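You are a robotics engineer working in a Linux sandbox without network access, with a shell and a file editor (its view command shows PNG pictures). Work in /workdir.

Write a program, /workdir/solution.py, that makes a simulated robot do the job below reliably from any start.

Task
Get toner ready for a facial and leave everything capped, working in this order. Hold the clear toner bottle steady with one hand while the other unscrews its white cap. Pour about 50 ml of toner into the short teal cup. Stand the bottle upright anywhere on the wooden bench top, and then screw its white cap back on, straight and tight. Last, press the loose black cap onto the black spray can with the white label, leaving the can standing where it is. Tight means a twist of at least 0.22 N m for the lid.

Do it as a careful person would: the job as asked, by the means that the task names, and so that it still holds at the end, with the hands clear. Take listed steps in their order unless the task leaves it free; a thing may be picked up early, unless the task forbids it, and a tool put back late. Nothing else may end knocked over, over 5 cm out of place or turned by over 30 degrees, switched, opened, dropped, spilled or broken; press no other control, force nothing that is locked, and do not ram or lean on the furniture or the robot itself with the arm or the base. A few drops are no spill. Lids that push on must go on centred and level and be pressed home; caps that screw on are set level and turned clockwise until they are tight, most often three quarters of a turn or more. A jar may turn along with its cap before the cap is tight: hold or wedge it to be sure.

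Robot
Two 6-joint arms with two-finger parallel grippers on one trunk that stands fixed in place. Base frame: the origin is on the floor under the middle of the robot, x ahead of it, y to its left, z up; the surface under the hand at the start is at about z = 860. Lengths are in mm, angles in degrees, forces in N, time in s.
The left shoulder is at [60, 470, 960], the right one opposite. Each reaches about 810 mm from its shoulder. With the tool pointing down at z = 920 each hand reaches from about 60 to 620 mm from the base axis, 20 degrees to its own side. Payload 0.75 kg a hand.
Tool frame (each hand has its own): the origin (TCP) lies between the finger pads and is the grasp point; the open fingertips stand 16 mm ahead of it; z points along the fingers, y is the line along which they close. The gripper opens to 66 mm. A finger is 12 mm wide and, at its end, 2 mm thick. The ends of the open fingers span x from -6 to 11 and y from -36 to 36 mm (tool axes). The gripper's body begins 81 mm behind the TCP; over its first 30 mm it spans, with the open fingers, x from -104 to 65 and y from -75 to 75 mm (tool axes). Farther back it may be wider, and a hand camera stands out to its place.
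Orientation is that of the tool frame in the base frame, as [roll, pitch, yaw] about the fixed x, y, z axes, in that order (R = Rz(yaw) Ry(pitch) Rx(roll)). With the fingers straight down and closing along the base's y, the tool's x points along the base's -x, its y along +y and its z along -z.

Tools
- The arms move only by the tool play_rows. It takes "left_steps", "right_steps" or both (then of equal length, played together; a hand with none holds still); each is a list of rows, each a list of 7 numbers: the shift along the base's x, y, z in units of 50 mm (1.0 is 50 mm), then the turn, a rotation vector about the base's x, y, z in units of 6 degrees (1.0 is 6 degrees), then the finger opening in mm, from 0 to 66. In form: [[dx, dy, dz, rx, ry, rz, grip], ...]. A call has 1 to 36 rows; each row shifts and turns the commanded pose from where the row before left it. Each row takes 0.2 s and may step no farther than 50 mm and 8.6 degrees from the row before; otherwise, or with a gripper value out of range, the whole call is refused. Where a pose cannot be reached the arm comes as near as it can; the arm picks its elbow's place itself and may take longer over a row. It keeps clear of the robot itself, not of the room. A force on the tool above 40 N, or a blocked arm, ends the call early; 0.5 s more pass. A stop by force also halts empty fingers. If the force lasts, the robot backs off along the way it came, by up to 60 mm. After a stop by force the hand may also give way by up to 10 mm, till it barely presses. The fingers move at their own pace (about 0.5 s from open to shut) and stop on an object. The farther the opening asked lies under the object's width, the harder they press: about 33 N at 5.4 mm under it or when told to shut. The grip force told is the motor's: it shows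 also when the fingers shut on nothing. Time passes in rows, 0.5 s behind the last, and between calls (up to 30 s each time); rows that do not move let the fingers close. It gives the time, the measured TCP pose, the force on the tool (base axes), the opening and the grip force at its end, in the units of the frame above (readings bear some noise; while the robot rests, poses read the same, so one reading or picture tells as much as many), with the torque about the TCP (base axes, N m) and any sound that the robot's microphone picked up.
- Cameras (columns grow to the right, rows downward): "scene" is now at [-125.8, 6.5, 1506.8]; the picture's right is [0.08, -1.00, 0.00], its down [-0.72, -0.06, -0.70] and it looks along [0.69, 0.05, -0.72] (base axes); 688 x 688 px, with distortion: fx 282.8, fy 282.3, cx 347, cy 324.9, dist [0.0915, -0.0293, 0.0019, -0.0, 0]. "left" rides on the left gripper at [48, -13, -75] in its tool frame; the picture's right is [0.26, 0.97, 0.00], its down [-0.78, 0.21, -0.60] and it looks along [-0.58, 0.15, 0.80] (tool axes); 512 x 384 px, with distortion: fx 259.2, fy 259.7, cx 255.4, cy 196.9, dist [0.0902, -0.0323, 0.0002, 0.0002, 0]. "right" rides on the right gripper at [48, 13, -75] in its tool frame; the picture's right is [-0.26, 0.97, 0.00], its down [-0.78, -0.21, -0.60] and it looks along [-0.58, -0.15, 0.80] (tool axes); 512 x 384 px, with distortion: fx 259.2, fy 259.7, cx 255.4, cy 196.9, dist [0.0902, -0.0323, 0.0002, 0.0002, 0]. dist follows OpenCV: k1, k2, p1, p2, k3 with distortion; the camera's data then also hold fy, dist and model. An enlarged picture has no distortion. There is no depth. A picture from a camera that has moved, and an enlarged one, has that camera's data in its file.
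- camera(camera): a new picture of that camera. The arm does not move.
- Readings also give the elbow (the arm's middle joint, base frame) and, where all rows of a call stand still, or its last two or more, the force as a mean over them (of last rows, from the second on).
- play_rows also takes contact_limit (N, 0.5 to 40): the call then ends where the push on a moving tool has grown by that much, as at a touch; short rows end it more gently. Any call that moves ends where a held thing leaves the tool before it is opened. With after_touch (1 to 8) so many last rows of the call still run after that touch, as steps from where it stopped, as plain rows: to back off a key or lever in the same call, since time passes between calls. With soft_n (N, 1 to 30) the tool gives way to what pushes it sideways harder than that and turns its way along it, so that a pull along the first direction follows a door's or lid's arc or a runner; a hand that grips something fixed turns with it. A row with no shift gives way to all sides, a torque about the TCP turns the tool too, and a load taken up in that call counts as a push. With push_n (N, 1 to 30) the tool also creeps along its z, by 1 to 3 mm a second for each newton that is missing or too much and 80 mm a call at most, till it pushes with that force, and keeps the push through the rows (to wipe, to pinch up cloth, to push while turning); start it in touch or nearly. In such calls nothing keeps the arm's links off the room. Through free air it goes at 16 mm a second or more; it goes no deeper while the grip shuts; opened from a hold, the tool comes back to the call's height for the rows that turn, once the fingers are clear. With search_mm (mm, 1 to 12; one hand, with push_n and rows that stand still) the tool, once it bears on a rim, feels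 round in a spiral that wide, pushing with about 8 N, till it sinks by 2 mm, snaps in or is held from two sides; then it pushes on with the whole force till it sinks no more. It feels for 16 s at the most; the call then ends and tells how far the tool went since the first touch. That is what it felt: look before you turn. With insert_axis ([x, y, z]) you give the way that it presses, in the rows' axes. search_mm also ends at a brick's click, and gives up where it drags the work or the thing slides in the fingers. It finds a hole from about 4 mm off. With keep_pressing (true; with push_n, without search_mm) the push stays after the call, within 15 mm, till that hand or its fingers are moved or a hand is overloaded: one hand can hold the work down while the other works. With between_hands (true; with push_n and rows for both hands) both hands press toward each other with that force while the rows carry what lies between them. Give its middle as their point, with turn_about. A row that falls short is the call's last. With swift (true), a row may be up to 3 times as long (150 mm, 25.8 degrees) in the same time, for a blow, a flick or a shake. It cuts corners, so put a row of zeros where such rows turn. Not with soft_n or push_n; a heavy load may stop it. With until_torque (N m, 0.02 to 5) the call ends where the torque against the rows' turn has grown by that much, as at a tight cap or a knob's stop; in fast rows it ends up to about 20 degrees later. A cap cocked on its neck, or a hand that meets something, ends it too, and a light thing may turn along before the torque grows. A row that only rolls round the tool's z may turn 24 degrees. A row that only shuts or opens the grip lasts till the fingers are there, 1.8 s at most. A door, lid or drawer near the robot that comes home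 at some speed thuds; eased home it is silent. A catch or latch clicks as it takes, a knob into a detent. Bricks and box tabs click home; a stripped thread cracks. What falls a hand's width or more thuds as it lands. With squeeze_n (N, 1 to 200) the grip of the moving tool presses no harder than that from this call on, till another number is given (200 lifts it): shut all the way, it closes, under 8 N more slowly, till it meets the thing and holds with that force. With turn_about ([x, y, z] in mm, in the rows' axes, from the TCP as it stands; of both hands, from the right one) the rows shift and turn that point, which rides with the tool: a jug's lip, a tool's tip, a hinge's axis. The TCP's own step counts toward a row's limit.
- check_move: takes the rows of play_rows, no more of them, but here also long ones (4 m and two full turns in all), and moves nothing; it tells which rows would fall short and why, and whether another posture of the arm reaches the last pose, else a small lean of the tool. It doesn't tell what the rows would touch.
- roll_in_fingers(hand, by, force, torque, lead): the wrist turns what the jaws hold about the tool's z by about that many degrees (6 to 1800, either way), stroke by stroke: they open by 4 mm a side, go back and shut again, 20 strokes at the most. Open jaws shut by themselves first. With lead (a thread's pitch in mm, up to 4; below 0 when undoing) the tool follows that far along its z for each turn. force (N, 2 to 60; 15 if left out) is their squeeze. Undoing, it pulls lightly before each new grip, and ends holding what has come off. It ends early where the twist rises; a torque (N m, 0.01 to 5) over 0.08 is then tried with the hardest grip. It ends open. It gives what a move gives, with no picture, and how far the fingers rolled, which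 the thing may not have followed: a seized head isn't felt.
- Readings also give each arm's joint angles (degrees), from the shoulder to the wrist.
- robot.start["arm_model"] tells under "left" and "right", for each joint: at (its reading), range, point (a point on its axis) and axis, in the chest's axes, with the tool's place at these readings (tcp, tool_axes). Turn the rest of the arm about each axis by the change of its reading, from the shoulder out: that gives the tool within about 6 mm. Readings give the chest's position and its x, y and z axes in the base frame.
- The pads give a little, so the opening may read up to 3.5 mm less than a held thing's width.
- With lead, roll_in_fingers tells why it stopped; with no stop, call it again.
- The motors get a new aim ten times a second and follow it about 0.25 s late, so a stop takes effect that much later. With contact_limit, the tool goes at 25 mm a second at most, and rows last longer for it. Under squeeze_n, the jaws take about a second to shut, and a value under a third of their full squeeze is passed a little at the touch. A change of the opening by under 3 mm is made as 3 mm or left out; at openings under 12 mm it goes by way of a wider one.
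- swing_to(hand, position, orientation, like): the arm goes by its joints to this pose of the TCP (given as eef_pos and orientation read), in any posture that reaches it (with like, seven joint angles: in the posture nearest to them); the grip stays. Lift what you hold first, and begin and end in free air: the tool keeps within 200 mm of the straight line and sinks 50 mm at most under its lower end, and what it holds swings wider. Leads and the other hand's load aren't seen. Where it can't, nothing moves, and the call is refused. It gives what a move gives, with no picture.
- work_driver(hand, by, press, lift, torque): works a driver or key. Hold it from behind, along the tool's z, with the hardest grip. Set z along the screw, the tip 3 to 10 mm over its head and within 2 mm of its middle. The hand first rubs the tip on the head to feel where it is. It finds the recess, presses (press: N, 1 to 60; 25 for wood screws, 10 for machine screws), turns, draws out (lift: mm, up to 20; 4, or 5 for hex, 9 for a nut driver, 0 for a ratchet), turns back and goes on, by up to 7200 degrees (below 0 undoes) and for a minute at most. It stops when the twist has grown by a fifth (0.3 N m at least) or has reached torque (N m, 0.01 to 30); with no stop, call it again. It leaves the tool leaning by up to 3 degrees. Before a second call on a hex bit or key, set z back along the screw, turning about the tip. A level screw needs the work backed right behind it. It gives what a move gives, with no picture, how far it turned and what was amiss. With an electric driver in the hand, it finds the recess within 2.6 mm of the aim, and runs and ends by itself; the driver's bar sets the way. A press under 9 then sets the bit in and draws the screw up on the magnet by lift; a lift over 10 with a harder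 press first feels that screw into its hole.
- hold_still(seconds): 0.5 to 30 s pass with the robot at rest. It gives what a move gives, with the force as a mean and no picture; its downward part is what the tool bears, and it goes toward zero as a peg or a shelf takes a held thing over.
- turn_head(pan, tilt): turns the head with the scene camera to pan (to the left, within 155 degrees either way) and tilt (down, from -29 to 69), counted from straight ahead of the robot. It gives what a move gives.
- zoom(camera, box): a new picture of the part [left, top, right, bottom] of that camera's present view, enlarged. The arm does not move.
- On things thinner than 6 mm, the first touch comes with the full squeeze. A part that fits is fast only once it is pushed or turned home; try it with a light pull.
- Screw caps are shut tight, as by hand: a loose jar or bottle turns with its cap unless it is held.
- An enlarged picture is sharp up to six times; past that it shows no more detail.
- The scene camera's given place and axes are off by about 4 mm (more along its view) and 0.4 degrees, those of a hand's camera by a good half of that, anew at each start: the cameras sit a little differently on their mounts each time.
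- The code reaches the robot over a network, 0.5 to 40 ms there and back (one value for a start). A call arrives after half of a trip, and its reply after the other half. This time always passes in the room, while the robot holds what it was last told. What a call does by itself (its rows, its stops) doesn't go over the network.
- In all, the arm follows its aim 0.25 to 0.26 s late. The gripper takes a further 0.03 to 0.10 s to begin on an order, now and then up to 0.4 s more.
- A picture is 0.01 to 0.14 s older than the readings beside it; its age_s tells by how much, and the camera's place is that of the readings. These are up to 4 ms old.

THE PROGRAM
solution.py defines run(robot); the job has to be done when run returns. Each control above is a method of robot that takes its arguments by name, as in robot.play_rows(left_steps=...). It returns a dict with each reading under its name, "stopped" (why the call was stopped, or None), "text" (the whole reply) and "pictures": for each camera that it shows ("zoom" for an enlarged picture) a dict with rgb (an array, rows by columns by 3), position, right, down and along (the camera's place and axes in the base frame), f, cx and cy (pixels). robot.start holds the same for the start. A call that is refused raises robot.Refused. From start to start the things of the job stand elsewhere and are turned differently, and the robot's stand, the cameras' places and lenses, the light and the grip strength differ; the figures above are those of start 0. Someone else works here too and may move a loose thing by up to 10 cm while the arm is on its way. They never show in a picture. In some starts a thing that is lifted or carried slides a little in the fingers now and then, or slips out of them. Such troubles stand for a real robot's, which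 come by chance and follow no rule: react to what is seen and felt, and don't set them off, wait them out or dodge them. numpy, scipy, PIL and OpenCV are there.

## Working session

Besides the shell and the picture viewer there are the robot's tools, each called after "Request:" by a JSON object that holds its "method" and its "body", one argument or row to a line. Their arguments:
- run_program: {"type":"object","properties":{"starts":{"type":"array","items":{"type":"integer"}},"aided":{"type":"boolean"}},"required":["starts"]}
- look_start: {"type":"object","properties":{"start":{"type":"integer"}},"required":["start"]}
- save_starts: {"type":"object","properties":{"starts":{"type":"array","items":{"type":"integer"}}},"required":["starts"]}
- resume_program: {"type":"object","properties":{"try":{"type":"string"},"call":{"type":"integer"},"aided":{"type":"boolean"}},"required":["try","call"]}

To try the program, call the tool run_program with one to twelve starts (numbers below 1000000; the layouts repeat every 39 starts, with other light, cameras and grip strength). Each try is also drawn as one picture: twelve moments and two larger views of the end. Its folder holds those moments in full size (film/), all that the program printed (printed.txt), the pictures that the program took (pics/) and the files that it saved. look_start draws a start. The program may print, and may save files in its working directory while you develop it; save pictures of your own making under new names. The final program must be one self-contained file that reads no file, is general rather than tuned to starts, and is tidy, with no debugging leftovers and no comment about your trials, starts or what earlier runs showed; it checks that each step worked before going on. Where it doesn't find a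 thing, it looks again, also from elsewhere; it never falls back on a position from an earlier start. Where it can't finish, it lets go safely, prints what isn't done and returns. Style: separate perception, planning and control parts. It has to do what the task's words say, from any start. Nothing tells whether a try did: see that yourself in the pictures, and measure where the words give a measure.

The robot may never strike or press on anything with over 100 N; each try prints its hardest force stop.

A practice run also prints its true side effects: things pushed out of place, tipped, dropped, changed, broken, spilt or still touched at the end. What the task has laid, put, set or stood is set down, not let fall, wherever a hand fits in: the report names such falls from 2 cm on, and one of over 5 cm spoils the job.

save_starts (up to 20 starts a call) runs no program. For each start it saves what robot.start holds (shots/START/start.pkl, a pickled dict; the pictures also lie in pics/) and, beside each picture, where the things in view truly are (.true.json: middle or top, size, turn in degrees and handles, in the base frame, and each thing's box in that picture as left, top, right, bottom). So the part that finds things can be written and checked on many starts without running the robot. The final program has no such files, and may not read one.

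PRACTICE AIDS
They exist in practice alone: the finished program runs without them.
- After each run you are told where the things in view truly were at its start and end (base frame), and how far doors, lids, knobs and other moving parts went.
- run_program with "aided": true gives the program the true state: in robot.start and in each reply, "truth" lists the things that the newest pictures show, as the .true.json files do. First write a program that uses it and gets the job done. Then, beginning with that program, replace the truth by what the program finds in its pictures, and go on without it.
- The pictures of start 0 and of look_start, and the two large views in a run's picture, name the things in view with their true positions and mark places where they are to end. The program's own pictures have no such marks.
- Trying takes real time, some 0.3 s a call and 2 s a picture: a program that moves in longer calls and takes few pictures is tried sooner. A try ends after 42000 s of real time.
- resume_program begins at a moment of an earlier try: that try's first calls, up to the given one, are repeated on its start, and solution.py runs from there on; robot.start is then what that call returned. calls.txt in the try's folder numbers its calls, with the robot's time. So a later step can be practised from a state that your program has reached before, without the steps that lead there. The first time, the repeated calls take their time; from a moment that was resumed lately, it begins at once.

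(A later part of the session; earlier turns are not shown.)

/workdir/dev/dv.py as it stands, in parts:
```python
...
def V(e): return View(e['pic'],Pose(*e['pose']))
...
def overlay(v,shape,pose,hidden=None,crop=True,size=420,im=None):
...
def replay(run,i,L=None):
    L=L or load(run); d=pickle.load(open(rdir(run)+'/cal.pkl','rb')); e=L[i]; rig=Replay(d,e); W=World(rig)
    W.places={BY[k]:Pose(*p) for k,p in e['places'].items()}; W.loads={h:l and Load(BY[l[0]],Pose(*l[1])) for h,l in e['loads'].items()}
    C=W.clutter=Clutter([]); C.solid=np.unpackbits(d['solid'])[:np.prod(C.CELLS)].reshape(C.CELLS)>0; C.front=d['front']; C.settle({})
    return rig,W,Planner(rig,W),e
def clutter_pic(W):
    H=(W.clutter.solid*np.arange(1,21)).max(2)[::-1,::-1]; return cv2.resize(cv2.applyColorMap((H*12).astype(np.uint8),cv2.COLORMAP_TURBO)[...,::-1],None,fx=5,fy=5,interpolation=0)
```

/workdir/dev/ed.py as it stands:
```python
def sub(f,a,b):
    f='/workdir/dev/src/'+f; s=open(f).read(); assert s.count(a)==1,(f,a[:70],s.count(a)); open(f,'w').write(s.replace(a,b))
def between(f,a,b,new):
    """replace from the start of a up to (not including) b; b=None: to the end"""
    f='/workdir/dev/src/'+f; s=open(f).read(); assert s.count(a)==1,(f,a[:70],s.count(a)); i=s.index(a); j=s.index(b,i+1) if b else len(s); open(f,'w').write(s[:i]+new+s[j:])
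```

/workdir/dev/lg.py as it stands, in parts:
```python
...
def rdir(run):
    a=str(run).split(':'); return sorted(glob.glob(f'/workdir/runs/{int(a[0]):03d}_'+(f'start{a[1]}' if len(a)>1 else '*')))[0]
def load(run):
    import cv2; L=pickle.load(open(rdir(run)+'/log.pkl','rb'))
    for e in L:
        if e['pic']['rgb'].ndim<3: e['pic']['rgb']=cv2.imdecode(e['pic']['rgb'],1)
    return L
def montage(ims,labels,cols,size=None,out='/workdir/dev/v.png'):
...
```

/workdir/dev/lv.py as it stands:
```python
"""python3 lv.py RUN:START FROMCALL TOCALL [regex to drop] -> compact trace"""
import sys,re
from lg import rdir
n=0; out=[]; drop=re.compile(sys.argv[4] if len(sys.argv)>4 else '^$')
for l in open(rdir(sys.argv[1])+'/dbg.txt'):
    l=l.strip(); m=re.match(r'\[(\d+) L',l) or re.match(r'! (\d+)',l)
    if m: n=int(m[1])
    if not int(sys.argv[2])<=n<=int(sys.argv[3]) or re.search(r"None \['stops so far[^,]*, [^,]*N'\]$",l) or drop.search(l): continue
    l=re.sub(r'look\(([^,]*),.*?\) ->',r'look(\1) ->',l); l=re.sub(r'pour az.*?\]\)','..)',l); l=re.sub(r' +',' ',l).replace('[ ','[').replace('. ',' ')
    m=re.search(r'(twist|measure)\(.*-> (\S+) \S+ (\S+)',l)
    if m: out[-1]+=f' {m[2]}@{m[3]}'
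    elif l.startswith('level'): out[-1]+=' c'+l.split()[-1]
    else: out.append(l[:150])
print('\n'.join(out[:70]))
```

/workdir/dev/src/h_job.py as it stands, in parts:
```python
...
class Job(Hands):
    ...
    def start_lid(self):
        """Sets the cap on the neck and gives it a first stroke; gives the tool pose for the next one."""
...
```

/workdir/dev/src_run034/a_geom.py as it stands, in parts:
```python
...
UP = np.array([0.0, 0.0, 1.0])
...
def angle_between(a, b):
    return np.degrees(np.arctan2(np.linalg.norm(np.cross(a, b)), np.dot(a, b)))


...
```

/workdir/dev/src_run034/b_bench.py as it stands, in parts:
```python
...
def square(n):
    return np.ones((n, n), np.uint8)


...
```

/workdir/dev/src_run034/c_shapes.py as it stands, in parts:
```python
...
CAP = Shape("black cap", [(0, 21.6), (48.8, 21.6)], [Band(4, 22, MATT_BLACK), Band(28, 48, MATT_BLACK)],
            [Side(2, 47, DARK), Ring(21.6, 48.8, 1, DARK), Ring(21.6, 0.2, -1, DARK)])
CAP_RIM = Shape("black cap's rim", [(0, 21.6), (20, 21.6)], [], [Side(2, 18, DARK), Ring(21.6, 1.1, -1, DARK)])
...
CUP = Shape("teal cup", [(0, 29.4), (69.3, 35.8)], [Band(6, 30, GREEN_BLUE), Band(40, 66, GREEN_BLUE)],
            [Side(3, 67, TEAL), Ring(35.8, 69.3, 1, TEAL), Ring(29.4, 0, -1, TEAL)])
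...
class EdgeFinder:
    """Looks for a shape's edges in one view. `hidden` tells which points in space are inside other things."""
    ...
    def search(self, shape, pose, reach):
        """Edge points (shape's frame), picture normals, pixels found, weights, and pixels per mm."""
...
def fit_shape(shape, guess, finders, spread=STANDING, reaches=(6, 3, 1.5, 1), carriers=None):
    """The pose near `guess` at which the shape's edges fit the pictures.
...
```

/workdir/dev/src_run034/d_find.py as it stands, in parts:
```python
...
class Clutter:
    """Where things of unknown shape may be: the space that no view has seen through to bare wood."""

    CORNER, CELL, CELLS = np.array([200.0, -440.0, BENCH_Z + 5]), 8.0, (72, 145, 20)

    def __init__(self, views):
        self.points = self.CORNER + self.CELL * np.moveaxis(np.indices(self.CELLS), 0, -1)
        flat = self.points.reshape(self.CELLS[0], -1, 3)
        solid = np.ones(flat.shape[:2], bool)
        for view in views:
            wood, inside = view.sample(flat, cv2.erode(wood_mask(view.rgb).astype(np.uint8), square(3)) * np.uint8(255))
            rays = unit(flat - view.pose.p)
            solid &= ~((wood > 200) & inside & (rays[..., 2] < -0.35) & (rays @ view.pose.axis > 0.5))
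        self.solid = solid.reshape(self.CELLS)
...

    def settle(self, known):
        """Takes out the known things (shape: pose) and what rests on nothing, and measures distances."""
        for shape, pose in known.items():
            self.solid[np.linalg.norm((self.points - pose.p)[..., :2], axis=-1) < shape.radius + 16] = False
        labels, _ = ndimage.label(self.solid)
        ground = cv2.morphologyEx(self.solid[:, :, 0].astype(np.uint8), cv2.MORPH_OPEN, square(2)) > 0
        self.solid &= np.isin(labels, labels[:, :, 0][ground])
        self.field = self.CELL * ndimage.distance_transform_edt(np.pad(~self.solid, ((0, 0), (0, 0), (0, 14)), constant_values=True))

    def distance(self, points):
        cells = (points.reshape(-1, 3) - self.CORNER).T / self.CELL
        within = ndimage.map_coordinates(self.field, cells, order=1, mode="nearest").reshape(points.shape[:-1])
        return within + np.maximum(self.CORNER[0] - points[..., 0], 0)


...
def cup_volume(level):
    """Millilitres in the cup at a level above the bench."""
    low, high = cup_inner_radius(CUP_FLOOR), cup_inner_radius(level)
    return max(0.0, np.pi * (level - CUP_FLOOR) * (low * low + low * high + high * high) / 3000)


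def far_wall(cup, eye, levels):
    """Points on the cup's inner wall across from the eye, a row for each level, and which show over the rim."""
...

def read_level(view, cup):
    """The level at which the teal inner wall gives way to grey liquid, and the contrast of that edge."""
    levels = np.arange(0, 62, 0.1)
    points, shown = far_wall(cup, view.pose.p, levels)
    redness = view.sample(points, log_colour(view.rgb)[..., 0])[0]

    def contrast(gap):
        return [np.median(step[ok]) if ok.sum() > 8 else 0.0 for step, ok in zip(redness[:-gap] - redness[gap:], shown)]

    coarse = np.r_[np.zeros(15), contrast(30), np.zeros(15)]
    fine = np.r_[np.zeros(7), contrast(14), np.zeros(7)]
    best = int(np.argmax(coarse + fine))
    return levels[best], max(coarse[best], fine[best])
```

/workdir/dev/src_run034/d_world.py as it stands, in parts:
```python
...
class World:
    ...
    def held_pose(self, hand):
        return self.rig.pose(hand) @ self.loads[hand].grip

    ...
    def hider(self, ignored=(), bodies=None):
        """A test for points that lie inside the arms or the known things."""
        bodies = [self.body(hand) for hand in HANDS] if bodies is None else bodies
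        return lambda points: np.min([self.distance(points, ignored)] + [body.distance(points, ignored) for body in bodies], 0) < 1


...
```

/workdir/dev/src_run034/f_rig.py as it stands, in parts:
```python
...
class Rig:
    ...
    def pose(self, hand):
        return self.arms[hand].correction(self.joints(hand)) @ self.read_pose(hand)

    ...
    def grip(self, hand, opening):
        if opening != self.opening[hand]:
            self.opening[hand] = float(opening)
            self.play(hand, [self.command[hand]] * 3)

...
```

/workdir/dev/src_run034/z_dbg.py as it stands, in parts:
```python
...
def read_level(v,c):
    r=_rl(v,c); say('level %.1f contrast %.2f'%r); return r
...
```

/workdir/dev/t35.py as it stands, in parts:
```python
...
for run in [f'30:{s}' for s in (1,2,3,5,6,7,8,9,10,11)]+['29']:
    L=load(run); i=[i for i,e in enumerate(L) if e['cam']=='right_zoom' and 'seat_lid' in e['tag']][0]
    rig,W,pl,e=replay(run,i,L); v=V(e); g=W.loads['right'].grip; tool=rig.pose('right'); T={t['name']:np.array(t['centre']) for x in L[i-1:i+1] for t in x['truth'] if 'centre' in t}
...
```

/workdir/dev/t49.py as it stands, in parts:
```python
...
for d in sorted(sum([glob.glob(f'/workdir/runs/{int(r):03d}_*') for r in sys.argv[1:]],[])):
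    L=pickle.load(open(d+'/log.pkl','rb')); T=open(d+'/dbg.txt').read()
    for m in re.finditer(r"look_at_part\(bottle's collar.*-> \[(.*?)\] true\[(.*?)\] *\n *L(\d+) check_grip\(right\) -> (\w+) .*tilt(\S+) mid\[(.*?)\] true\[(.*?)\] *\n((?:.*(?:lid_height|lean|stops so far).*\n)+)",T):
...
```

```bash
cd /workdir/dev; cat > t50.py <<'E'
import re,glob,pickle,sys,numpy as np
np.set_printoptions(suppress=True,precision=1,linewidth=200,floatmode='fixed',sign=' ')
A=lambda s:np.array(s.split(),float)
for d in sorted(sum([glob.glob(f'/workdir/runs/{int(r):03d}_*') for r in sys.argv[1:]],[])):
    T=open(d+'/dbg.txt').read()
    for part in T.split('start_lid()')[1:]:
        part=part.split('tighten')[0]
        c=re.search(r'close\(right,white cap\) -> None right \[(.*?)\]',part)
        g=re.findall(r'check_grip\(right.*?grip\[(.*?)\] .*mid\[(.*?)\] true\[(.*?)\]',part.split('let_go')[0])
        hs=[(float(h),A(p)[2]) for h,p in re.findall(r'lid_height\(\) -> (\S+) right \[(.*?)\]',part)]
        rim=[z-138 for h,z in hs[2::3] if h>135.3]; seat=[z for h,z in hs if h<127.5]
        dz=np.mean([A(m)[2]-A(t)[2] for _,m,t in g[1:]])
        print(d[-11:].strip('/'),'pick %.1f'%A(c[1])[2],'lift %.1f'%A(g[0][0])[2],'hover %.1f'%A(g[1][0])[2],'last %.1f'%A(g[-1][0])[2],'by truth %.1f'%(A(g[-1][0])[2]+dz),'by rim %s'%(('%.1f'%np.mean(rim)) if rim else '-'),'seat z-126: %s'%(('%.1f'%(seat[-1]-126)) if seat else '-'))
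E
python3 t50.py 34 41
```

```text
034_start1 pick 17.3 lift 15.8 hover 18.7 last 18.7 by truth 19.1 by rim - seat z-126: 19.5
034_start11 pick 19.8 lift 19.8 hover 20.4 last 20.4 by truth 20.1 by rim - seat z-126: 20.6
034_start12 pick 20.6 lift 20.2 hover 21.1 last 21.0 by truth 20.6 by rim 20.8 seat z-126: 21.2
034_start2 pick 21.0 lift 22.0 hover 21.0 last 21.0 by truth 20.3 by rim - seat z-126: 20.9
034_start3 pick 20.4 lift 19.5 hover 20.3 last 20.3 by truth 20.7 by rim - seat z-126: 21.3
034_start4 pick 19.7 lift 19.5 hover 20.6 last 20.6 by truth 19.4 by rim 19.2 seat z-126: 20.4
034_start5 pick 19.8 lift 19.8 hover 20.7 last 20.7 by truth 21.4 by rim 21.7 seat z-126: 22.0
034_start6 pick 20.4 lift 20.3 hover 21.7 last 21.8 by truth 20.0 by rim 19.7 seat z-126: 20.2
034_start7 pick 18.7 lift 17.3 hover 19.6 last 19.5 by truth 19.5 by rim 20.1 seat z-126: 20.1
034_start8 pick 19.8 lift 19.1 hover 20.6 last 20.6 by truth 20.3 by rim - seat z-126: 20.8
034_start9 pick 19.4 lift 18.9 hover 20.6 last 20.6 by truth 19.6 by rim - seat z-126: 20.3
041_start10 pick 19.4 lift 18.5 hover 19.9 last 19.9 by truth 20.0 by rim - seat z-126: 20.1
041_start13 pick 22.3 lift 21.9 hover 21.8 last 21.7 by truth 20.9 by rim - seat z-126: 21.9
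041_start15 pick 18.8 lift 19.7 hover 19.8 last 19.7 by truth 18.6 by rim - seat z-126: 19.3
041_start16 pick 17.7 lift 17.7 hover 18.3 last 18.3 by truth 17.5 by rim 17.8 seat z-126: 18.0
041_start17 pick 20.8 lift 20.8 hover 21.4 last 21.4 by truth 20.9 by rim 20.5 seat z-126: 21.4
041_start18 pick 19.8 lift 20.2 hover 19.9 last 19.9 by truth 20.1 by rim - seat z-126: 20.4
041_start19 pick 21.3 lift 22.5 hover 23.0 last 23.0 by truth 21.5 by rim 21.4 seat z-126: -
041_start19 pick 20.7 lift 21.1 hover 21.8 last 21.8 by truth 20.9 by rim 20.4 seat z-126: 20.9
041_start20 pick 20.4 lift 20.4 hover 21.2 last 21.2 by truth 21.2 by rim - seat z-126: 21.6
041_start23 pick 19.6 lift 19.6 hover 19.5 last 19.5 by truth 19.5 by rim 19.2 seat z-126: 20.5
```

```bash
cd /workdir/dev; python3 lv.py 41:15 375 510 "release" | awk '/lean/{n++; if(n%3) next} {print}' | cut -c1-175 | head -64
```

```text
[378 L152 t395] lift(right)
[379 L152 t396] fit_cap(right)
L154 look(spray can) -> [572.1 25.9 -0 ] true[573 31 61.]
L154 cap_over_can(right) -> right q[40 42 48 25 33 -22.] [572.5 26.8 125.5] az54
L156 look(spray can) -> [572.5 25.8 -0 ] true[573 31 61.]
L157 look_at_part(black cap's rim,[573.7 26.2 137.2],(black cap),.) -> [572 33 137.2] true[573 32 162.]
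[406 L157 t424] press_cap(right)
L157 lean(right,2.50) -> None right [571.7 26.9 123.3] F[-16.5 -11.6 2.7] w41.8 ff33.1
L157 lean(right,2.50) -> None right [572.5 26.9 122.9] F[-8.8 -6.4 10.3] w41.8 ff33.2
L157 lean(right,2.50) -> None right [572.7 27 122.6] F[-9 -6.3 15.7] w41.8 ff32.9
L157 lean(right,2.50) -> None right [573.1 26.7 122.6] F[4.9 5 28.1] w41.8 ff32.9
L157 lean(right,2.50) -> None right [573.2 26.8 122.3] F[-7.4 -4.9 31 ] w41.8 ff33.2
! 423 play_rows stopped in row 3 (right hand): the force on the tool passed its limit at 40 N (the readings are from after the stop); the commanded po
[423 L157 t443] lift(right,4)
[434 L157 t452] lift(right,42.50)
EXC fit_cap Trouble('the black cap does not snap onto the can')
EXC cap_can Trouble('the black cap does not snap onto the can')
[435 L157 t454] let_go()
[435 L157 t454] set_down(right,.)
L158 put_aside(right) -> right q[28 30 93 81 44 -104.] [476.9 -79.1 34 ] az83 cpu3
L161 look(black cap) -> [475.6 -79.5 -0 ] true[477 -75 24.]
[448 L161 t477] cap_can()
[448 L161 t477] let_go()
[448 L161 t477] fetch_cap()
L163 look(spray can) -> [573.8 20.7 0 ] true[574 26 61.]
L165 look(black cap) -> [475.5 -79.6 -0 ] true[477 -75 24.]
L165 take_cap() -> left q[43 34 85 74 26 -91.] [475.5 -79.6 34 ] az-73
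[452 L165 t477] take(black cap,.)
L167 look(black cap) -> [475.5 -79.6 -0 ] true[477 -75 24.]
L167 take_cap() -> left q[43 34 85 74 26 -91.] [475.5 -79.6 34 ] az-73
L169 look(black cap) -> [475.5 -79.6 -0 ] true[477 -75 24.]
L169 close(left,black cap) -> None left [475.6 -79.6 32.1] F[-0.4 -0.9 1.1] w41.8 ff32.7
[463 L169 t494] lift(left)
[464 L169 t495] fit_cap(left)
L170 cap_over_can(left) -> left q[47 37 59 -40 37 46.] [573.8 20.7 123.6] az-21
L172 look(spray can) -> [574.1 20.9 0 ] true[574 26 61.]
L173 look_at_part(black cap's rim,[573.7 19.5 133.4],(black cap),.) -> None true[574 25 158.]
[491 L173 t523] press_cap(left)
L173 lean(left,2.50) -> None left [573.8 20.3 123.5] F[2.9 -2.5 4.8] w41.8 ff33.0
L173 lean(left,2.50) -> None left [573.5 20.2 123.3] F[-4.6 5.9 7.4] w41.8 ff32.9
L173 lean(left,2.50) -> None left [573.5 20.3 123.2] F[-1.6 2.8 14.5] w41.8 ff33.1
! 500 play_rows None ['heard: snap']
[503 L173 t539] let_go()
L175 look(capped can) -> [573.8 20.8 0 ] true[575 26 61.]
end 508 547.5 [0.2, 0.2, 0.1, 0.3, 0.3, 0.2, 0.4, 0.2, 0.3, 0.2, 0.3, 0.2, 0.2, 0.2, 0.3, 0.2, 0.2]
{'name': 'toner bottle', 'centre': [341.0, -77.0, 929.0], 'yaw': 3.0, 'tilt': 0, 'foot_top_z': [860.0, 998.0]}
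{'name': 'lid', 'centre': [341.0, -77.0, 993.0], 'yaw': -152.0, 'tilt': 0, 'foot_top_z': [984.0, 1002.0]}
{'name': 'mixing cup', 'centre': [400.0, 380.0, 895.0], 'yaw': -168.0, 'tilt': 0, 'foot_top_z': [860.0, 930.0]}
{'name': 'deodorant can', 'centre': [575.0, 26.0, 921.0], 'yaw': 137.0, 'tilt': 0, 'foot_top_z': [860.0, 982.0]}
{'name': 'deodorant can cap', 'centre': [575.0, 26.0, 975.0], 'yaw': -26.0, 'tilt': 0, 'foot_top_z': [950.0, 999.0]}
```

```bash
cd /workdir/dev; python3 - <<'E'
from dv import *
L=load('41:15'); ims=[];lab=[]
for i in (156,172):
    rig,W,pl,e=replay('41:15',i,L); v=V(e); h='right' if W.loads['right'] else 'left'; held=W.held_pose(h); hid=W.hider((CAP_RIM,CAP))
    f=fit_shape(CAP_RIM,held,[EdgeFinder(v,hid)],(3,3,.3,.3,.3),reaches=(8,4,2,1)); print(f.pose.p,held.p,f.support,f.share,[(t['name'],t['centre'],t['tilt']) for t in e['truth'] if 'deod' in t['name']],angle_between(held.axis,UP),W.loads[h].grip.p,e['q'][h])
    ims+=[cv2.resize(v.rgb,(400,400)),overlay(v,CAP_RIM,f.pose,hid,size=400),overlay(v,CAP_RIM,held,hid,size=400)]; lab+=[i,'fit','held']
montage(ims,lab,3)
E
grep -A22 "406 L157" ../runs/041_start15/dbg.txt | cut -c1-120 | grep -v "stops so far" | tail -12; sed -n 420,436p ../runs/041_start15/calls.txt | cut -c1-200
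```

```text
[572.02  32.95 997.24] [573.73  26.18 997.23] 0.7239622341261964 0.6206896551724138 [('deodorant can', [573.0, 31.0, 921.0], 0), ('deodorant can cap', [573.0, 32.0, 1022.0], 1)] 0.6706371425362652 [29.35  0.   17.2 ] [ 39.8  42.1  49.   26.2  31.6 -23. ]
[573.66  19.54 993.41] [573.66  19.54 993.41] 0.0 0.0 [('deodorant can', [574.0, 26.0, 921.0], 0), ('deodorant can cap', [574.0, 25.0, 1018.0], 0)] 0.13165847725767293 [27.3  -0.   16.97] [ 47.4  37.1  59.3 -41.6  36.1  48. ]
    L157 lean(right,2.50) -> None right [573.   26.8 122.6] F[-2.1 -2.6 23.4] w41.8 ff33.1 
    L157 lean(right,2.50) -> None right [573.1  26.7 122.6] F[ 4.9  5.  28.1] w41.8 ff32.9 
    L157 lean(right,2.50) -> None right [573.2  26.8 122.5] F[ 2.5  2.  29.4] w41.8 ff32.9 
    L157 lean(right,2.50) -> None right [573.1  26.9 122.4] F[ 0.8  0.4 31.6] w41.8 ff32.6 
    L157 lean(right,2.50) -> None right [573.2  26.8 122.3] F[-7.4 -4.9 31. ] w41.8 ff33.2 
    L157 lean(right,2.50) -> None right [573.2  26.8 122.2] F[ 0.2 -1.2 34.8] w41.8 ff32.7 
     ! 423 play_rows stopped in row 3 (right hand): the force on the tool passed its limit at 40 N (the readings are fro
    EXC lean Stopped('the right arm stopped: stopped in row 3 (right hand): the force on the tool passed its limit at 40
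   [423 L157 t443] lift(right,4)
   [434 L157 t452] lift(right,42.50)
  EXC fit_cap Trouble('the black cap does not snap onto the can')
 EXC cap_can Trouble('the black cap does not snap onto the can')
420 439.9 s play_rows
421 441.1 s play_rows
422 442.2 s play_rows
423 443.2 s play_rows
424 443.9 s play_rows
425 444.9 s play_rows
426 445.6 s play_rows
427 446.3 s play_rows
428 447.1 s play_rows
429 447.8 s play_rows
430 448.5 s play_rows
431 449.3 s play_rows
432 450.0 s play_rows
433 450.7 s play_rows
434 452.5 s play_rows
435 454.2 s play_rows
436 454.2 s zoom
```

View /workdir/dev/v.png

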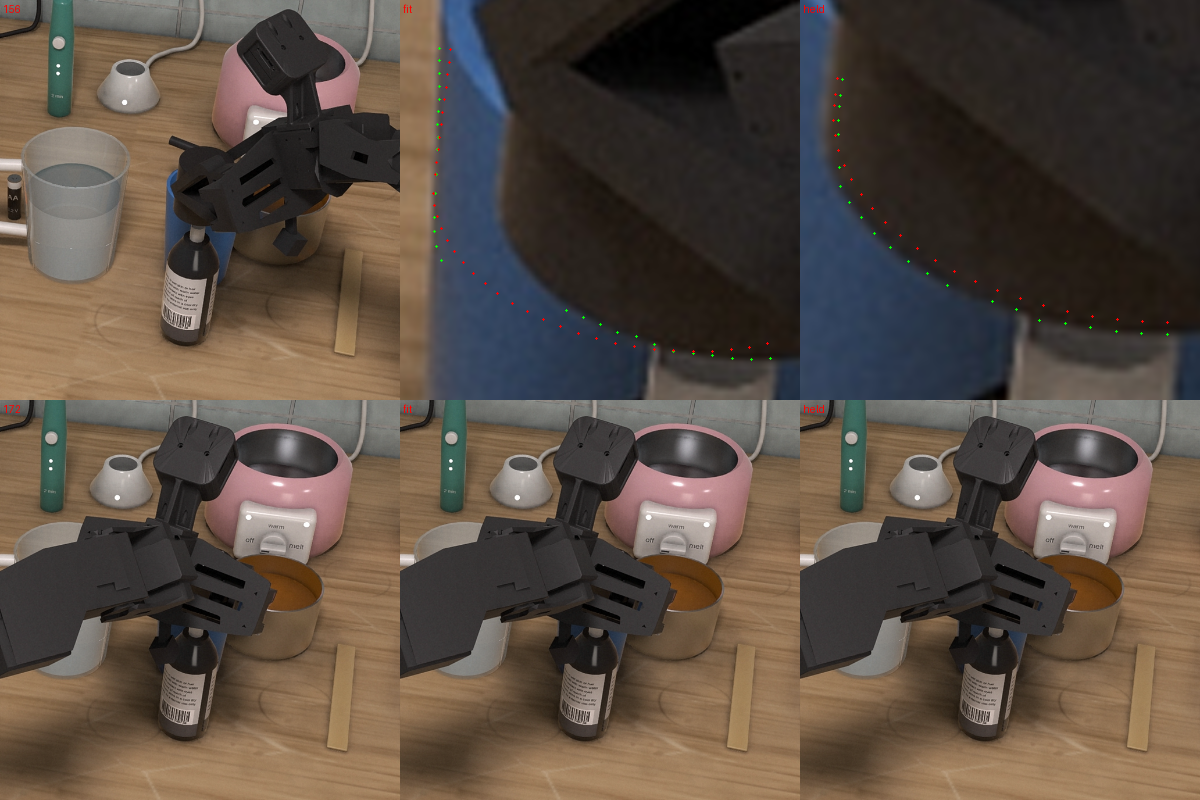

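```bash
cd /workdir/dev; python3 - <<'E'
import re,glob
for d in sorted(glob.glob('/workdir/runs/041_*')+glob.glob('/workdir/runs/034_*')):
    T=open(d+'/dbg.txt').read()
    m=[(float(a),float(b),float(c)) for a,b,c in re.findall(r'measure\(.*-> ([\d.]+) t([\d.]+) tilt([\d.]+)',T)]
    if m:
        k=next(i for i,x in enumerate(m) if x[0]>0); print(d[-11:].strip('/'),'n',len(m),' '.join('%.0f@%.0f'%(v,tl) for v,t,tl in m[k-1:]), 'dt %.2f'%((m[-2][1]-m[k][1])/(len(m)-2-k)))
E
grep "'mixing cup'" ../runs/041_start23/dbg.txt | tail -1
```

```text
034_start1 n 63 0@88 8@89 12@89 20@88 19@88 22@87 21@88 21@88 22@89 25@90 27@90 33@90 33@90 34@90 34@91 34@92 38@92 40@93 45@93 46@92 46@91 46@91 47@91 47@92 46@92 46@92 46@93 46@93 47@94 49@94 51@0 dt 0.87
034_start11 n 59 0@88 8@89 11@89 14@89 16@89 19@89 19@89 17@90 23@90 23@90 23@90 25@91 26@92 30@93 43@93 40@0 39@88 39@88 39@89 39@90 39@91 39@92 39@93 38@94 42@95 45@95 49@0 dt 1.35
034_start12 n 64 0@88 10@89 14@89 15@89 13@89 15@89 19@91 24@90 23@90 25@90 27@91 29@91 31@91 31@91 33@92 34@92 37@93 38@93 40@93 43@93 43@93 44@93 45@93 45@94 46@94 47@94 47@94 47@94 47@94 48@95 49@95 51@0 dt 0.84
034_start2 n 52 0@84 10@85 0@85 16@86 17@86 21@86 25@86 26@85 28@85 27@85 27@86 28@87 32@88 36@88 40@88 40@87 40@87 40@88 41@88 43@89 44@89 46@89 48@89 49@0 dt 0.85
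034_start3 n 50 0@91 26@92 29@92 35@92 37@92 38@91 41@91 40@91 41@91 41@92 42@93 43@93 46@94 48@93 49@0 dt 0.87
034_start4 n 50 0@81 3@82 4@82 9@83 8@83 12@83 0@83 22@84 22@83 21@83 20@83 22@84 24@85 25@85 27@86 29@86 35@86 36@86 39@86 40@86 38@86 41@87 38@88 51@89 54@0 dt 0.88
034_start5 n 57 0@84 9@85 10@85 11@85 16@86 20@86 23@85 25@85 29@85 28@85 28@85 28@86 29@87 32@88 36@88 39@88 42@88 42@88 43@88 43@88 44@88 45@89 46@89 47@89 47@89 48@89 48@89 49@90 52@0 dt 0.88
034_start6 n 56 0@90 22@91 28@91 35@90 32@89 36@89 36@90 35@90 35@91 38@92 41@92 44@92 45@92 45@92 45@91 45@92 46@92 46@92 46@93 47@93 49@93 51@0 dt 0.85
034_start7 n 61 0@87 18@88 14@88 23@89 29@89 0@88 34@0 34@82 34@84 34@85 33@85 34@87 32@88 33@89 34@90 36@91 40@91 44@91 45@90 46@89 46@89 46@89 48@89 47@90 47@90 47@90 46@91 47@91 49@92 51@0 dt 1.27
034_start8 n 52 0@83 1@84 1@84 12@86 13@85 18@84 16@84 19@84 19@85 20@86 22@86 25@87 27@87 28@87 31@87 32@88 34@88 37@88 38@89 40@89 40@90 42@90 44@90 47@90 49@0 dt 0.92
034_start9 n 43 0@87 25@88 28@88 31@88 35@88 36@88 37@87 38@88 35@88 40@89 48@90 51@0 dt 0.84
041_start10 n 60 0@86 9@87 15@87 19@86 22@85 22@85 22@85 21@86 22@87 24@88 27@88 28@88 31@89 33@89 35@89 36@89 37@89 40@90 41@90 43@90 46@90 46@90 47@90 47@90 47@90 48@90 48@91 49@91 50@91 52@0 dt 0.87
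041_start13 n 52 0@88 7@89 22@89 25@88 26@87 30@87 28@88 28@88 28@89 31@90 34@91 39@91 40@90 40@90 40@90 40@91 42@92 45@92 47@92 50@0 dt 0.89
041_start15 n 55 0@86 10@87 11@87 0@88 20@88 29@88 24@87 30@87 29@88 29@88 30@89 32@89 35@90 39@90 41@90 42@90 43@90 44@90 44@90 44@90 44@91 45@91 47@91 48@91 50@0 dt 0.86
041_start16 n 53 0@83 8@84 9@84 11@84 21@85 17@84 18@84 24@85 24@85 24@84 28@85 27@86 29@86 31@87 34@87 37@87 40@87 41@87 42@86 41@87 43@87 43@88 44@88 46@88 48@88 51@0 dt 0.87
041_start17 n 51 0@88 10@89 19@89 22@88 23@88 21@87 25@88 24@89 26@89 28@90 33@90 34@90 36@90 37@90 37@91 38@92 39@92 45@93 50@0 dt 0.86
041_start18 n 53 0@91 32@92 38@92 38@91 41@91 41@91 41@92 44@92 46@92 45@91 48@91 46@92 46@92 48@92 48@92 49@92 49@93 52@0 dt 0.83
041_start19 n 60 0@88 12@89 16@89 19@88 20@88 22@88 21@88 22@89 23@90 26@91 30@91 32@91 34@91 34@91 35@92 36@92 39@93 42@93 43@93 43@93 45@93 44@93 44@93 46@94 47@94 48@94 49@94 51@0 dt 0.89
041_start20 n 55 0@84 12@85 13@85 17@86 25@86 30@85 24@84 28@85 29@86 29@86 32@87 34@87 36@87 37@87 39@88 41@88 43@88 45@88 46@88 46@88 47@88 47@88 48@88 47@88 48@89 49@89 51@0 dt 0.88
 {'name': 'mixing cup', 'centre': [572.0, 338.0, 895.0], 'yaw': -138.0, 'tilt': 0, 'foot_top_z': [860.0, 930.0]}Traceback (most recent call last):
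  File "<stdin>", line 6, in <module>
ZeroDivisionError: float division by zero
```

```bash
cd /workdir/dev; grep -E "measure|level" ../runs/041_start23/dbg.txt | tail -14 | sed 's/measure(.*\]) //' | cut -c1-100; python3 - <<'E'
from dv import *
L=load('41:23'); idx=[i for i,e in enumerate(L) if e['cam']=='right_zoom']; print(idx[-8:])
ims=[];lab=[]
for i in idx[-6:]:
    rig,W,pl,e=replay('41:23',i,L); v=V(e); f=fit_shape(CUP,W.places[CUP],[EdgeFinder(v,W.hider((CUP,)))],(8,8,3,.3,.3)); l,c=read_level(v,f.pose)
    ims.append(overlay(v,CUP,f.pose,None,size=380)); lab.append('%d %.1f ml c%.2f'%(i,cup_volume(l),c))
montage(ims,lab,3)
E
```

```text
    level 22.1 contrast 0.02
   L98 -> 0.00 t246.1 tilt86.6 
    level 25.2 contrast 0.04
   L99 -> 0.00 t246.9 tilt87.7 
    level 22.3 contrast 0.10
   L100 -> 0.00 t247.8 tilt88.6 
    level 20.4 contrast 0.33
   L101 -> 0.00 t248.7 tilt90.1 
    level 20.4 contrast 0.35
   L102 -> 0.00 t249.6 tilt90.8 
    level 23.8 contrast 0.66
   L103 -> 47.27 t250.6 tilt91.8 
   level 26.5 contrast 0.76
  L104 -> 54.39 t256.0 tilt0.4 
[97, 98, 99, 100, 101, 102, 103, 123]
```

View /workdir/dev/v.png

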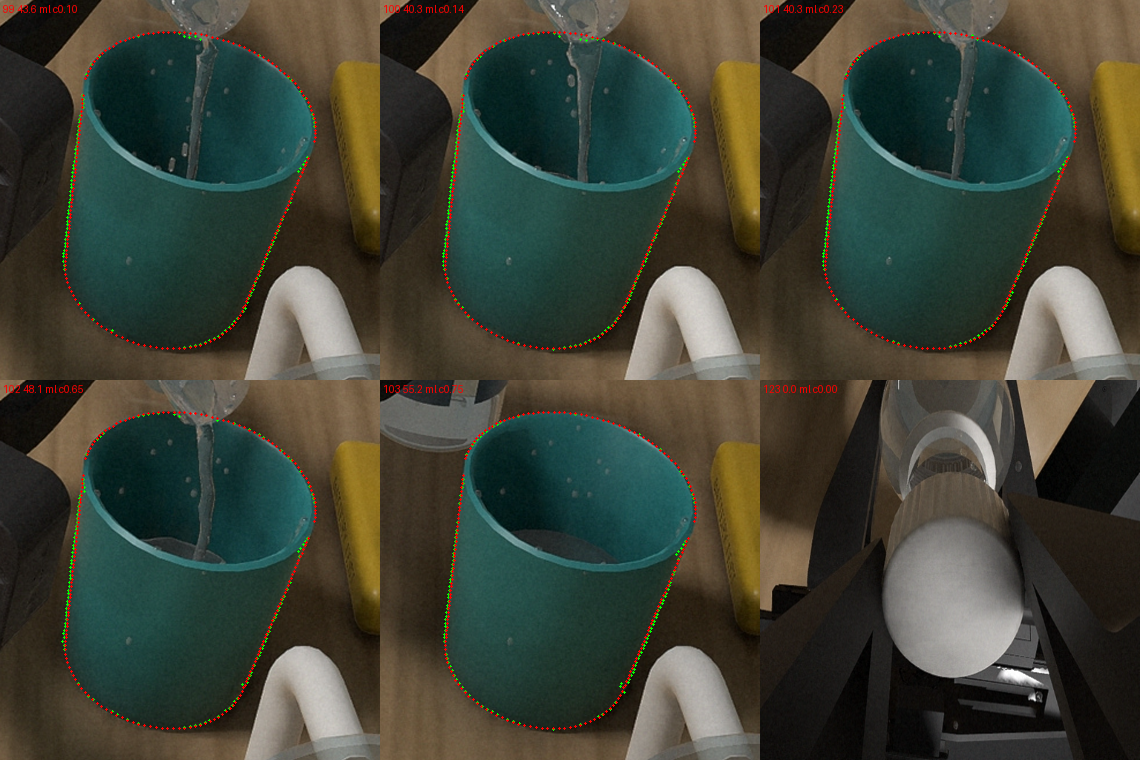

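```bash
cd /workdir/dev; cp -r src src_run041; python3 - <<'E'
from ed import *
# clutter
between('d_find.py','    def settle(self, known):','    def distance(self, points):','''    def settle(self, known):
        """Takes out the known things (shape: pose) and what rests on nothing, and measures distances."""
        for shape, pose in known.items():
            self.solid[np.linalg.norm((self.points - pose.p)[..., :2], axis=-1) < shape.radius + 16] = False
        ground = cv2.morphologyEx(self.solid[:, :, 0].astype(np.uint8), cv2.MORPH_OPEN, square(2)) > 0
        self.solid &= (self.CELL * ndimage.distance_transform_edt(~ground) < self.OVERHANG)[..., None]
        labels, _ = ndimage.label(self.solid)
        self.solid &= np.isin(labels, labels[:, :, 0][ground])
        solid = np.pad(self.solid, ((0, 0), (0, 0), (0, 14)))
        self.field = self.CELL * (ndimage.distance_transform_edt(~solid) - ndimage.distance_transform_edt(solid))

''')
sub('d_find.py','''8.0, (72, 145, 20)
''','''8.0, (72, 145, 20)
    OVERHANG = 50.0  # the farthest that a handle or spout stands out over the foot of its thing
''')
sub('d_find.py','''def read_level(view, cup):''','''def unseen_volume(cup, eye):
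    """The millilitres up to which the level is hidden behind the cup's rim."""
    levels = np.arange(0, 62, 0.5)
    return cup_volume(levels[np.argmax(far_wall(cup, eye, levels)[1].sum(1) > 8)] + 3)


def read_level(view, cup):''')
E
cat > t51.py <<'E'
from dv import *
import sys
ims=[];lab=[]
for run in sys.argv[1:]:
    L=pickle.load(open(rdir(run)+'/log.pkl','rb')); rig,W,pl,e=replay(run,30,L); im=clutter_pic(W).copy(); tr={}
    for x in L[:26]:
        for t in x['truth'] or []: tr[t['name']+str(t.get('centre'))]=t
    for t in tr.values():
        if 'centre' in t and 'size' in t and t['centre'][2]>860:
            c=t['centre']; cv2.circle(im,(int((144.5-(c[1]+440)/8)*5),int((71.5-(c[0]-200)/8)*5)),int(min(t['size'][:2])/16*5),(255,255,255),1)
    ims.append(im[:250]); lab.append(run)
montage(ims,lab,3,size=480)
E
python3 t51.py 41:10 41:13 41:14 41:15 41:16 41:17 41:18 41:19 41:20 41:21 41:22 41:23 34:1 34:4 34:9
```

```text
(no output)
```

View /workdir/dev/v.png

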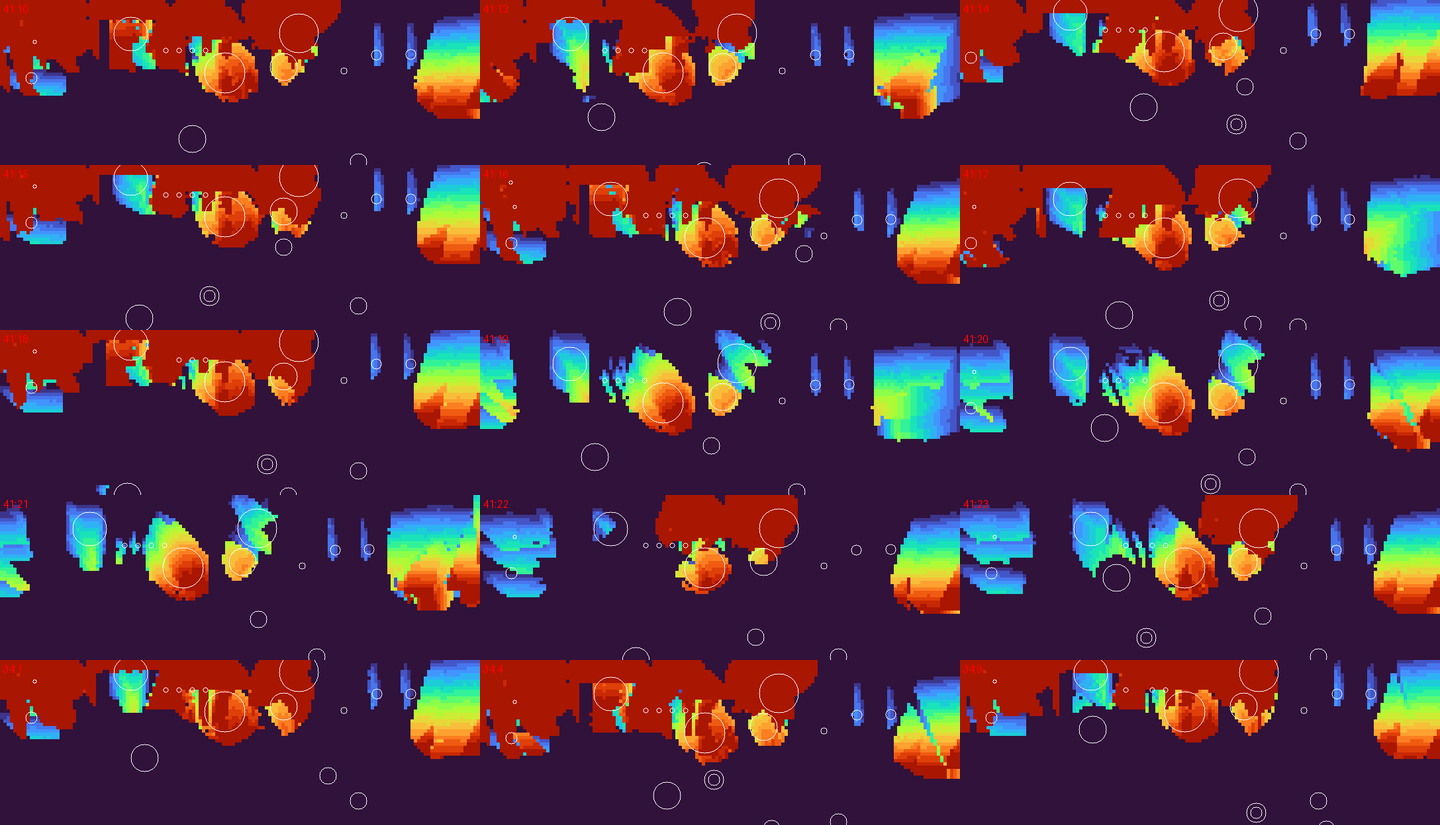

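```bash
cd /workdir/dev; for s in 10 13 14 15 16 17 18 19 20 21 22 23; do echo -n "$s "; grep "^ *end" ../runs/041_start$s/dbg.txt | cut -c1-170; done; python3 - <<'E'
from dv import *
for r in ('41:22','41:21'):
    d=pickle.load(open(rdir(r)+'/cal.pkl','rb')); print(r); print(d['err']['left']); print(d['err']['right']); print(d['scene'])
E
cat src/b_bench.py
```

```text
10  end 442 460.3 [0.2, 0.3, 0.3, 0.2, 0.3, 0.3, 0.5, 0.2, 0.3, 1.8, 0.5, 0.3, 0.3, 0.3, 0.4, 0.2, 0.3, 0.3]
13  end 422 459.1 [0.1, 0.2, 0.1, 0.1, 0.2, 0.2, 0.3, 0.1, 0.1, 0.2, 0.3, 0.2, 0.2, 0.1, 0.3, 0.1, 0.3]
14  end 312 428.7 [0.2, 0.1, 0.1, 0.1, 0.3, 0.1, 0.3, 0.2, 0.2, 0.2, 0.2, 0.2, 0.1, 0.2, 0.3, 0.2, 0.3]
15  end 508 547.5 [0.2, 0.2, 0.1, 0.3, 0.3, 0.2, 0.4, 0.2, 0.3, 0.2, 0.3, 0.2, 0.2, 0.2, 0.3, 0.2, 0.2]
16  end 530 514.3 [0.3, 0.4, 0.4, 0.2, 0.3, 0.4, 0.2, 0.2, 0.3, 2.0, 0.4, 0.2, 0.3, 0.3, 0.3, 0.2, 0.3, 0.2]
17  end 423 450.1 [0.3, 0.2, 0.1, 0.3, 0.3, 0.2, 0.2, 0.3, 0.4, 3.5, 0.7, 0.3, 0.6, 0.3, 0.3, 0.5, 0.2, 0.3]
18  end 416 443.5 [0.1, 0.3, 0.2, 0.3, 0.5, 0.1, 0.4, 0.3, 0.3, 0.2, 0.2, 0.3, 0.1, 0.3, 0.2, 0.2, 0.3]
19  end 619 628.9 [0.2, 0.2, 0.2, 0.1, 0.3, 0.2, 0.3, 0.1, 0.2, 0.1, 0.2, 0.2, 0.2, 0.2, 0.1, 0.1, 0.2, 0.2]
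20  end 437 454.3 [0.3, 0.4, 0.3, 0.3, 0.4, 0.3, 0.2, 0.2, 0.2, 1.2, 0.4, 0.2, 0.3, 0.3, 0.2, 0.1, 0.2, 0.2]
21  end 294 381.8 [0.2, 0.2, 0.2, 0.2, 0.3, 0.3, 0.3, 0.2, 0.3, 0.2, 0.2, 0.3, 0.2, 0.2, 0.2, 0.3, 0.2]
22  end 324 417.7 [0.5, 0.7, 0.6, 0.5, 0.7, 0.5, 0.6, 0.6, 0.9, 3.5, 4.1, 1.8, 2.7, 2.1, 2.9, 1.8]
23  end 408 435.5 [0.2, 0.3, 0.2, 0.2, 0.3, 0.2, 0.3, 0.3, 0.3, 0.2, 0.1, 0.2, 0.3, 0.2, 0.2, 0.2, 0.3]
41:22
[-1.52  0.63  0.68  3.83  1.18  2.39  0.65 -3.13  0.93 -0.36 -0.62  0.11 -0.36  0.04  3.72  0.05 -0.13 -0.13]
[-0.64  1.77 -2.02 -0.19  1.07  1.62 -1.62  4.38 -7.97  0.37 -0.52 -0.05 -2.99  3.75 -2.83  0.15  0.35  0.54]
[ 6.94 -8.92  3.48  0.29  0.54  0.98]
41:21
[ 0.2  -0.06  0.   -3.47  1.61 -4.54  0.41 -1.93  0.52  0.34 -0.   -0.01  0.18 -0.14  7.84 -0.06  0.04  0.07]
[ 2.05 -0.01 -0.59 -4.06 -2.3  -3.65 -1.32  2.46 -0.41 -0.31  0.38  0.15 -0.72 -1.56  0.51 -0.11 -0.09 -0.07]
[ 6.46 -3.81  4.31  0.12  0.02  0.75]
# ======================================================================================
# Perception: the bench top as a map, and calibration of arms and cameras against it
# ======================================================================================

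def blur(image, sigma):
    return cv2.GaussianBlur(image, (0, 0), sigma)


def square(n):
    return np.ones((n, n), np.uint8)


def log_colour(rgb, sigma=1.0):
    """Red over green, green over blue, and brightness, all as logarithms."""
    log = np.log(blur(rgb.astype(np.float32), sigma) + 6)
    return np.stack([log[..., 0] - log[..., 1], log[..., 1] - log[..., 2], log.mean(-1)], -1)


def wood_colour(colour, valid=True):
    """The log colour of the bench in this picture, or None if it shows no bench."""
    likely = valid & (np.abs(colour[..., 0] - 0.27) < 0.19) & (np.abs(colour[..., 1] - 0.4) < 0.3) & (colour[..., 2] > 3.9)
    return np.median(colour[likely], 0) if likely.sum() > 500 else None


def wood_mask(rgb, valid=True):
    colour = log_colour(rgb)
    wood = wood_colour(colour, valid)
    if wood is None:
        return np.zeros(rgb.shape[:2], bool)
    mask = valid & np.all(np.abs(colour - wood) < [0.075, 0.13, 0.75], axis=-1)
    return cv2.morphologyEx(mask.astype(np.uint8), cv2.MORPH_CLOSE, square(3)) > 0


def wood_grain(rgb, valid):
    """The grain of a flattened picture, freed of light and shade, and where there is any."""
    mask = cv2.erode(wood_mask(rgb, valid).astype(np.uint8), square(7)).astype(np.float32)
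    grey = np.log(rgb.astype(np.float32).mean(-1) + 6) * mask

    def smooth(image, sigma):
        return blur(image, sigma) / (blur(mask, sigma) + 1e-4)

    detail = (smooth(grey, 1.1) - smooth(grey, 5)) * mask
    return np.clip(detail / np.sqrt(smooth(detail ** 2, 12) + 2e-5), -2.5, 2.5), mask > 0


class GrainMap:
    """The bench's grain at 1 mm a cell, as the scene camera sees it from its given pose."""

    def __init__(self, views):
        x, y = np.meshgrid(np.arange(230, 720.0), np.arange(-480, 720.0), indexing="ij")
        self.points = np.stack([x, y, np.full_like(x, BENCH_Z)], -1)
        self.eye = views[0].given.p
        layers = [wood_grain(*view.at(view.given).sample(self.points, blur(view.rgb, 0.6))) for view in views]
        count = np.sum([mask for _, mask in layers], 0)
        self.mask = count > 0
        self.grain = (np.sum([grain for grain, _ in layers], 0) / np.maximum(count, 1)).astype(np.float32)
        self.slopes = np.dstack([self.grain, *np.gradient(self.grain)])

    def _flatten(self, view):
        rgb, valid = view.sample(self.points)
        rays = self.points - view.pose.p
        distance = np.linalg.norm(rays, axis=-1)
        sharp = distance ** 2 < -3.5 * rays[..., 2] * view.focal[0]
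        return wood_grain(rgb, valid & sharp & (rays @ view.pose.axis > 0.5 * distance))

    def _match_patches(self, view, search, twists, half=36):
        """Pairs of bench points: where the view puts a patch of grain, and where the map has it."""
        grain, mask = self._flatten(view)
        padded = np.pad(self.grain, search + half)
        cover = cv2.blur(mask.astype(np.float32), (2 * half, 2 * half), borderType=cv2.BORDER_CONSTANT)
        cells = np.argwhere(cover[::24, ::24] > 0.55) * 24
        pairs = []
        for i, j in cells[::max(1, len(cells) // 45)]:
            window = padded[i:i + 2 * (search + half), j:j + 2 * (search + half)]
            peaks = []
            for twist in twists:
                warp = cv2.getRotationMatrix2D((float(j), float(i)), twist, 1)
                warp[:, 2] += (half - j, half - i)
                patch = cv2.warpAffine(grain, warp, (2 * half, 2 * half))
                _, best, _, (column, row) = cv2.minMaxLoc(cv2.matchTemplate(window, patch, cv2.TM_CCORR))
                peaks.append((best / (patch ** 2).sum(), row - search, column - search))
            pairs.append([self.points[i, j], self.points[i, j] + [*max(peaks)[1:], 0]])
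        return np.array(pairs).reshape(-1, 2, 3)

    def _align_patches(self, view, search, twists, tolerance):
        pairs = self._match_patches(view, search, twists)
        if len(pairs) < 5:
            return None
        seen, mapped = pairs[:, 0], pairs[:, 1]
        affine, good = cv2.estimateAffine2D(seen[:, :2].copy(), mapped[:, :2].copy(), ransacReprojThreshold=tolerance)
        if affine is None:
            return None

        def misfit(x):
            hits = meet_level(view.pose.p + x[:3], (seen - view.pose.p) @ turn(x[3:]).T, BENCH_Z)
            return (hits - mapped)[:, :2] * [1, 0.4]

        good, x = good[:, 0] > 0, np.zeros(6)
        for _ in range(2):
            if good.sum() < 5:
                return None
            x = least_squares(lambda x: np.r_[misfit(x)[good].ravel(), x / [15, 15, 15, 4, 4, 4]], x, loss="soft_l1").x
            good = np.linalg.norm(misfit(x), axis=1) < 0.6 * tolerance
        return view.at(Pose(view.pose.p + x[:3], turn(x[3:]) @ view.pose.R))

    def _align_pixels(self, view):
        """Gauss-Newton on the grain itself. Gives the view, its correlation and the bench points used."""
        grain, mask = self._flatten(view)
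        mask = cv2.erode((mask & self.mask).astype(np.uint8), square(3))[::2, ::2] > 0
        count = mask.sum() // 100 * 100
        if count < 1500:
            return view, 0.0, None
        values = grain[::2, ::2][mask][:count]
        rays = self.points[::2, ::2][mask][:count] - view.pose.p
        origin, rotation = view.pose.p, np.eye(3)
        for _ in range(15):
            hits = meet_level(origin, rays @ rotation.T, BENCH_Z)
            cells = (hits - self.points[0, 0]).astype(np.float32).reshape(-1, 100, 3)
            found = cv2.remap(self.slopes, cells[..., 1], cells[..., 0], cv2.INTER_LINEAR).reshape(-1, 3)
            arms = hits - origin
            slope = np.c_[found[:, 1:], -(found[:, 1:] * arms[:, :2]).sum(1) / arms[:, 2]]
            jacobian = np.c_[slope, np.radians(np.cross(arms, slope))]
            misfit = values - found[:, 0]
            weighted = jacobian / (1 + (misfit[:, None] / 0.8) ** 2)
            step = 1.5 * np.linalg.solve(weighted.T @ jacobian + np.eye(6), weighted.T @ misfit)
            origin, rotation = origin + step[:3], turn(step[3:]) @ rotation
            if np.abs(step).max() < 0.01:
                break
        return view.at(Pose(origin, rotation @ view.pose.R)), np.corrcoef(values, found[:, 0])[0, 1], hits

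    def tie(self, view):
        """Rays to the same bench points from a hand camera (its own axes) and from the scene camera."""
        for search, twists, tolerance in ((70, np.arange(-10, 10.1, 2.5), 6), (14, [0], 3)):
            view = self._align_patches(view, search, twists, tolerance)
            if view is None:
                return None
        for _ in range(2):
            view, correlation, hits = self._align_pixels(view)
        if correlation < 0.55:
            return None
        hits = hits[np.linspace(0, len(hits) - 1, 41).astype(int)]
        return (hits - view.pose.p) @ view.pose.R, hits - self.eye


class Calibration:
    """Finds the errors of both arms and all cameras from hand pictures tied to the grain map."""

    Tie = namedtuple("Tie", "hand joints given hand_rays scene_rays")
    SCENE_SPREAD = np.r_[[4.0] * 3, [0.4] * 3]

    def __init__(self, arms):
        self.arms = arms
        self.scene_error = np.zeros(6)
        self.grain_map = None
        self.ties = []

    def scene_view(self, picture):
        view = View(picture)
        return view.at(Pose(view.given.p + self.scene_error[:3], turn(self.scene_error[3:]) @ view.given.R))

    def hand_view(self, hand, joints, picture):
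        view = View(picture)
        return view.at(self.arms[hand].camera_pose(joints, view.given))

    def add(self, hand, joints, picture):
        """Uses a hand picture if its bench can be matched; tells whether it could."""
        view = self.hand_view(hand, joints, picture)
        rays = self.grain_map.tie(view)
        if rays is not None:
            self.ties.append(self.Tie(hand, joints, view.given, *rays))
            self._fit()
        return rays is not None

    def count(self, hand):
        return sum(tie.hand == hand for tie in self.ties)

    def misfit(self, tie, scene_error, arm_error):
        camera = self.arms[tie.hand].camera_pose(tie.joints, tie.given, arm_error)
        by_hand = meet_level(camera.p, tie.hand_rays @ camera.R.T, BENCH_Z)
        by_scene = meet_level(self.grain_map.eye + scene_error[:3], tie.scene_rays @ turn(scene_error[3:]).T, BENCH_Z)
        return (by_hand - by_scene)[:, :2].ravel()

    def _fit(self):
        spread = np.r_[self.SCENE_SPREAD, Arm.ERROR_SPREAD, Arm.ERROR_SPREAD]
        parts = {"left": slice(6, 24), "right": slice(24, 42)}

        def residuals(x):
            return np.concatenate([self.misfit(tie, x[:6], x[parts[tie.hand]]) / 1.5 for tie in self.ties] + [x / spread])

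        x = np.r_[self.scene_error, self.arms["left"].error, self.arms["right"].error]
        x = least_squares(residuals, x, x_scale=spread, max_nfev=6).x
        self.scene_error = x[:6]
        for hand in HANDS:
            self.arms[hand].error = x[parts[hand]]
```

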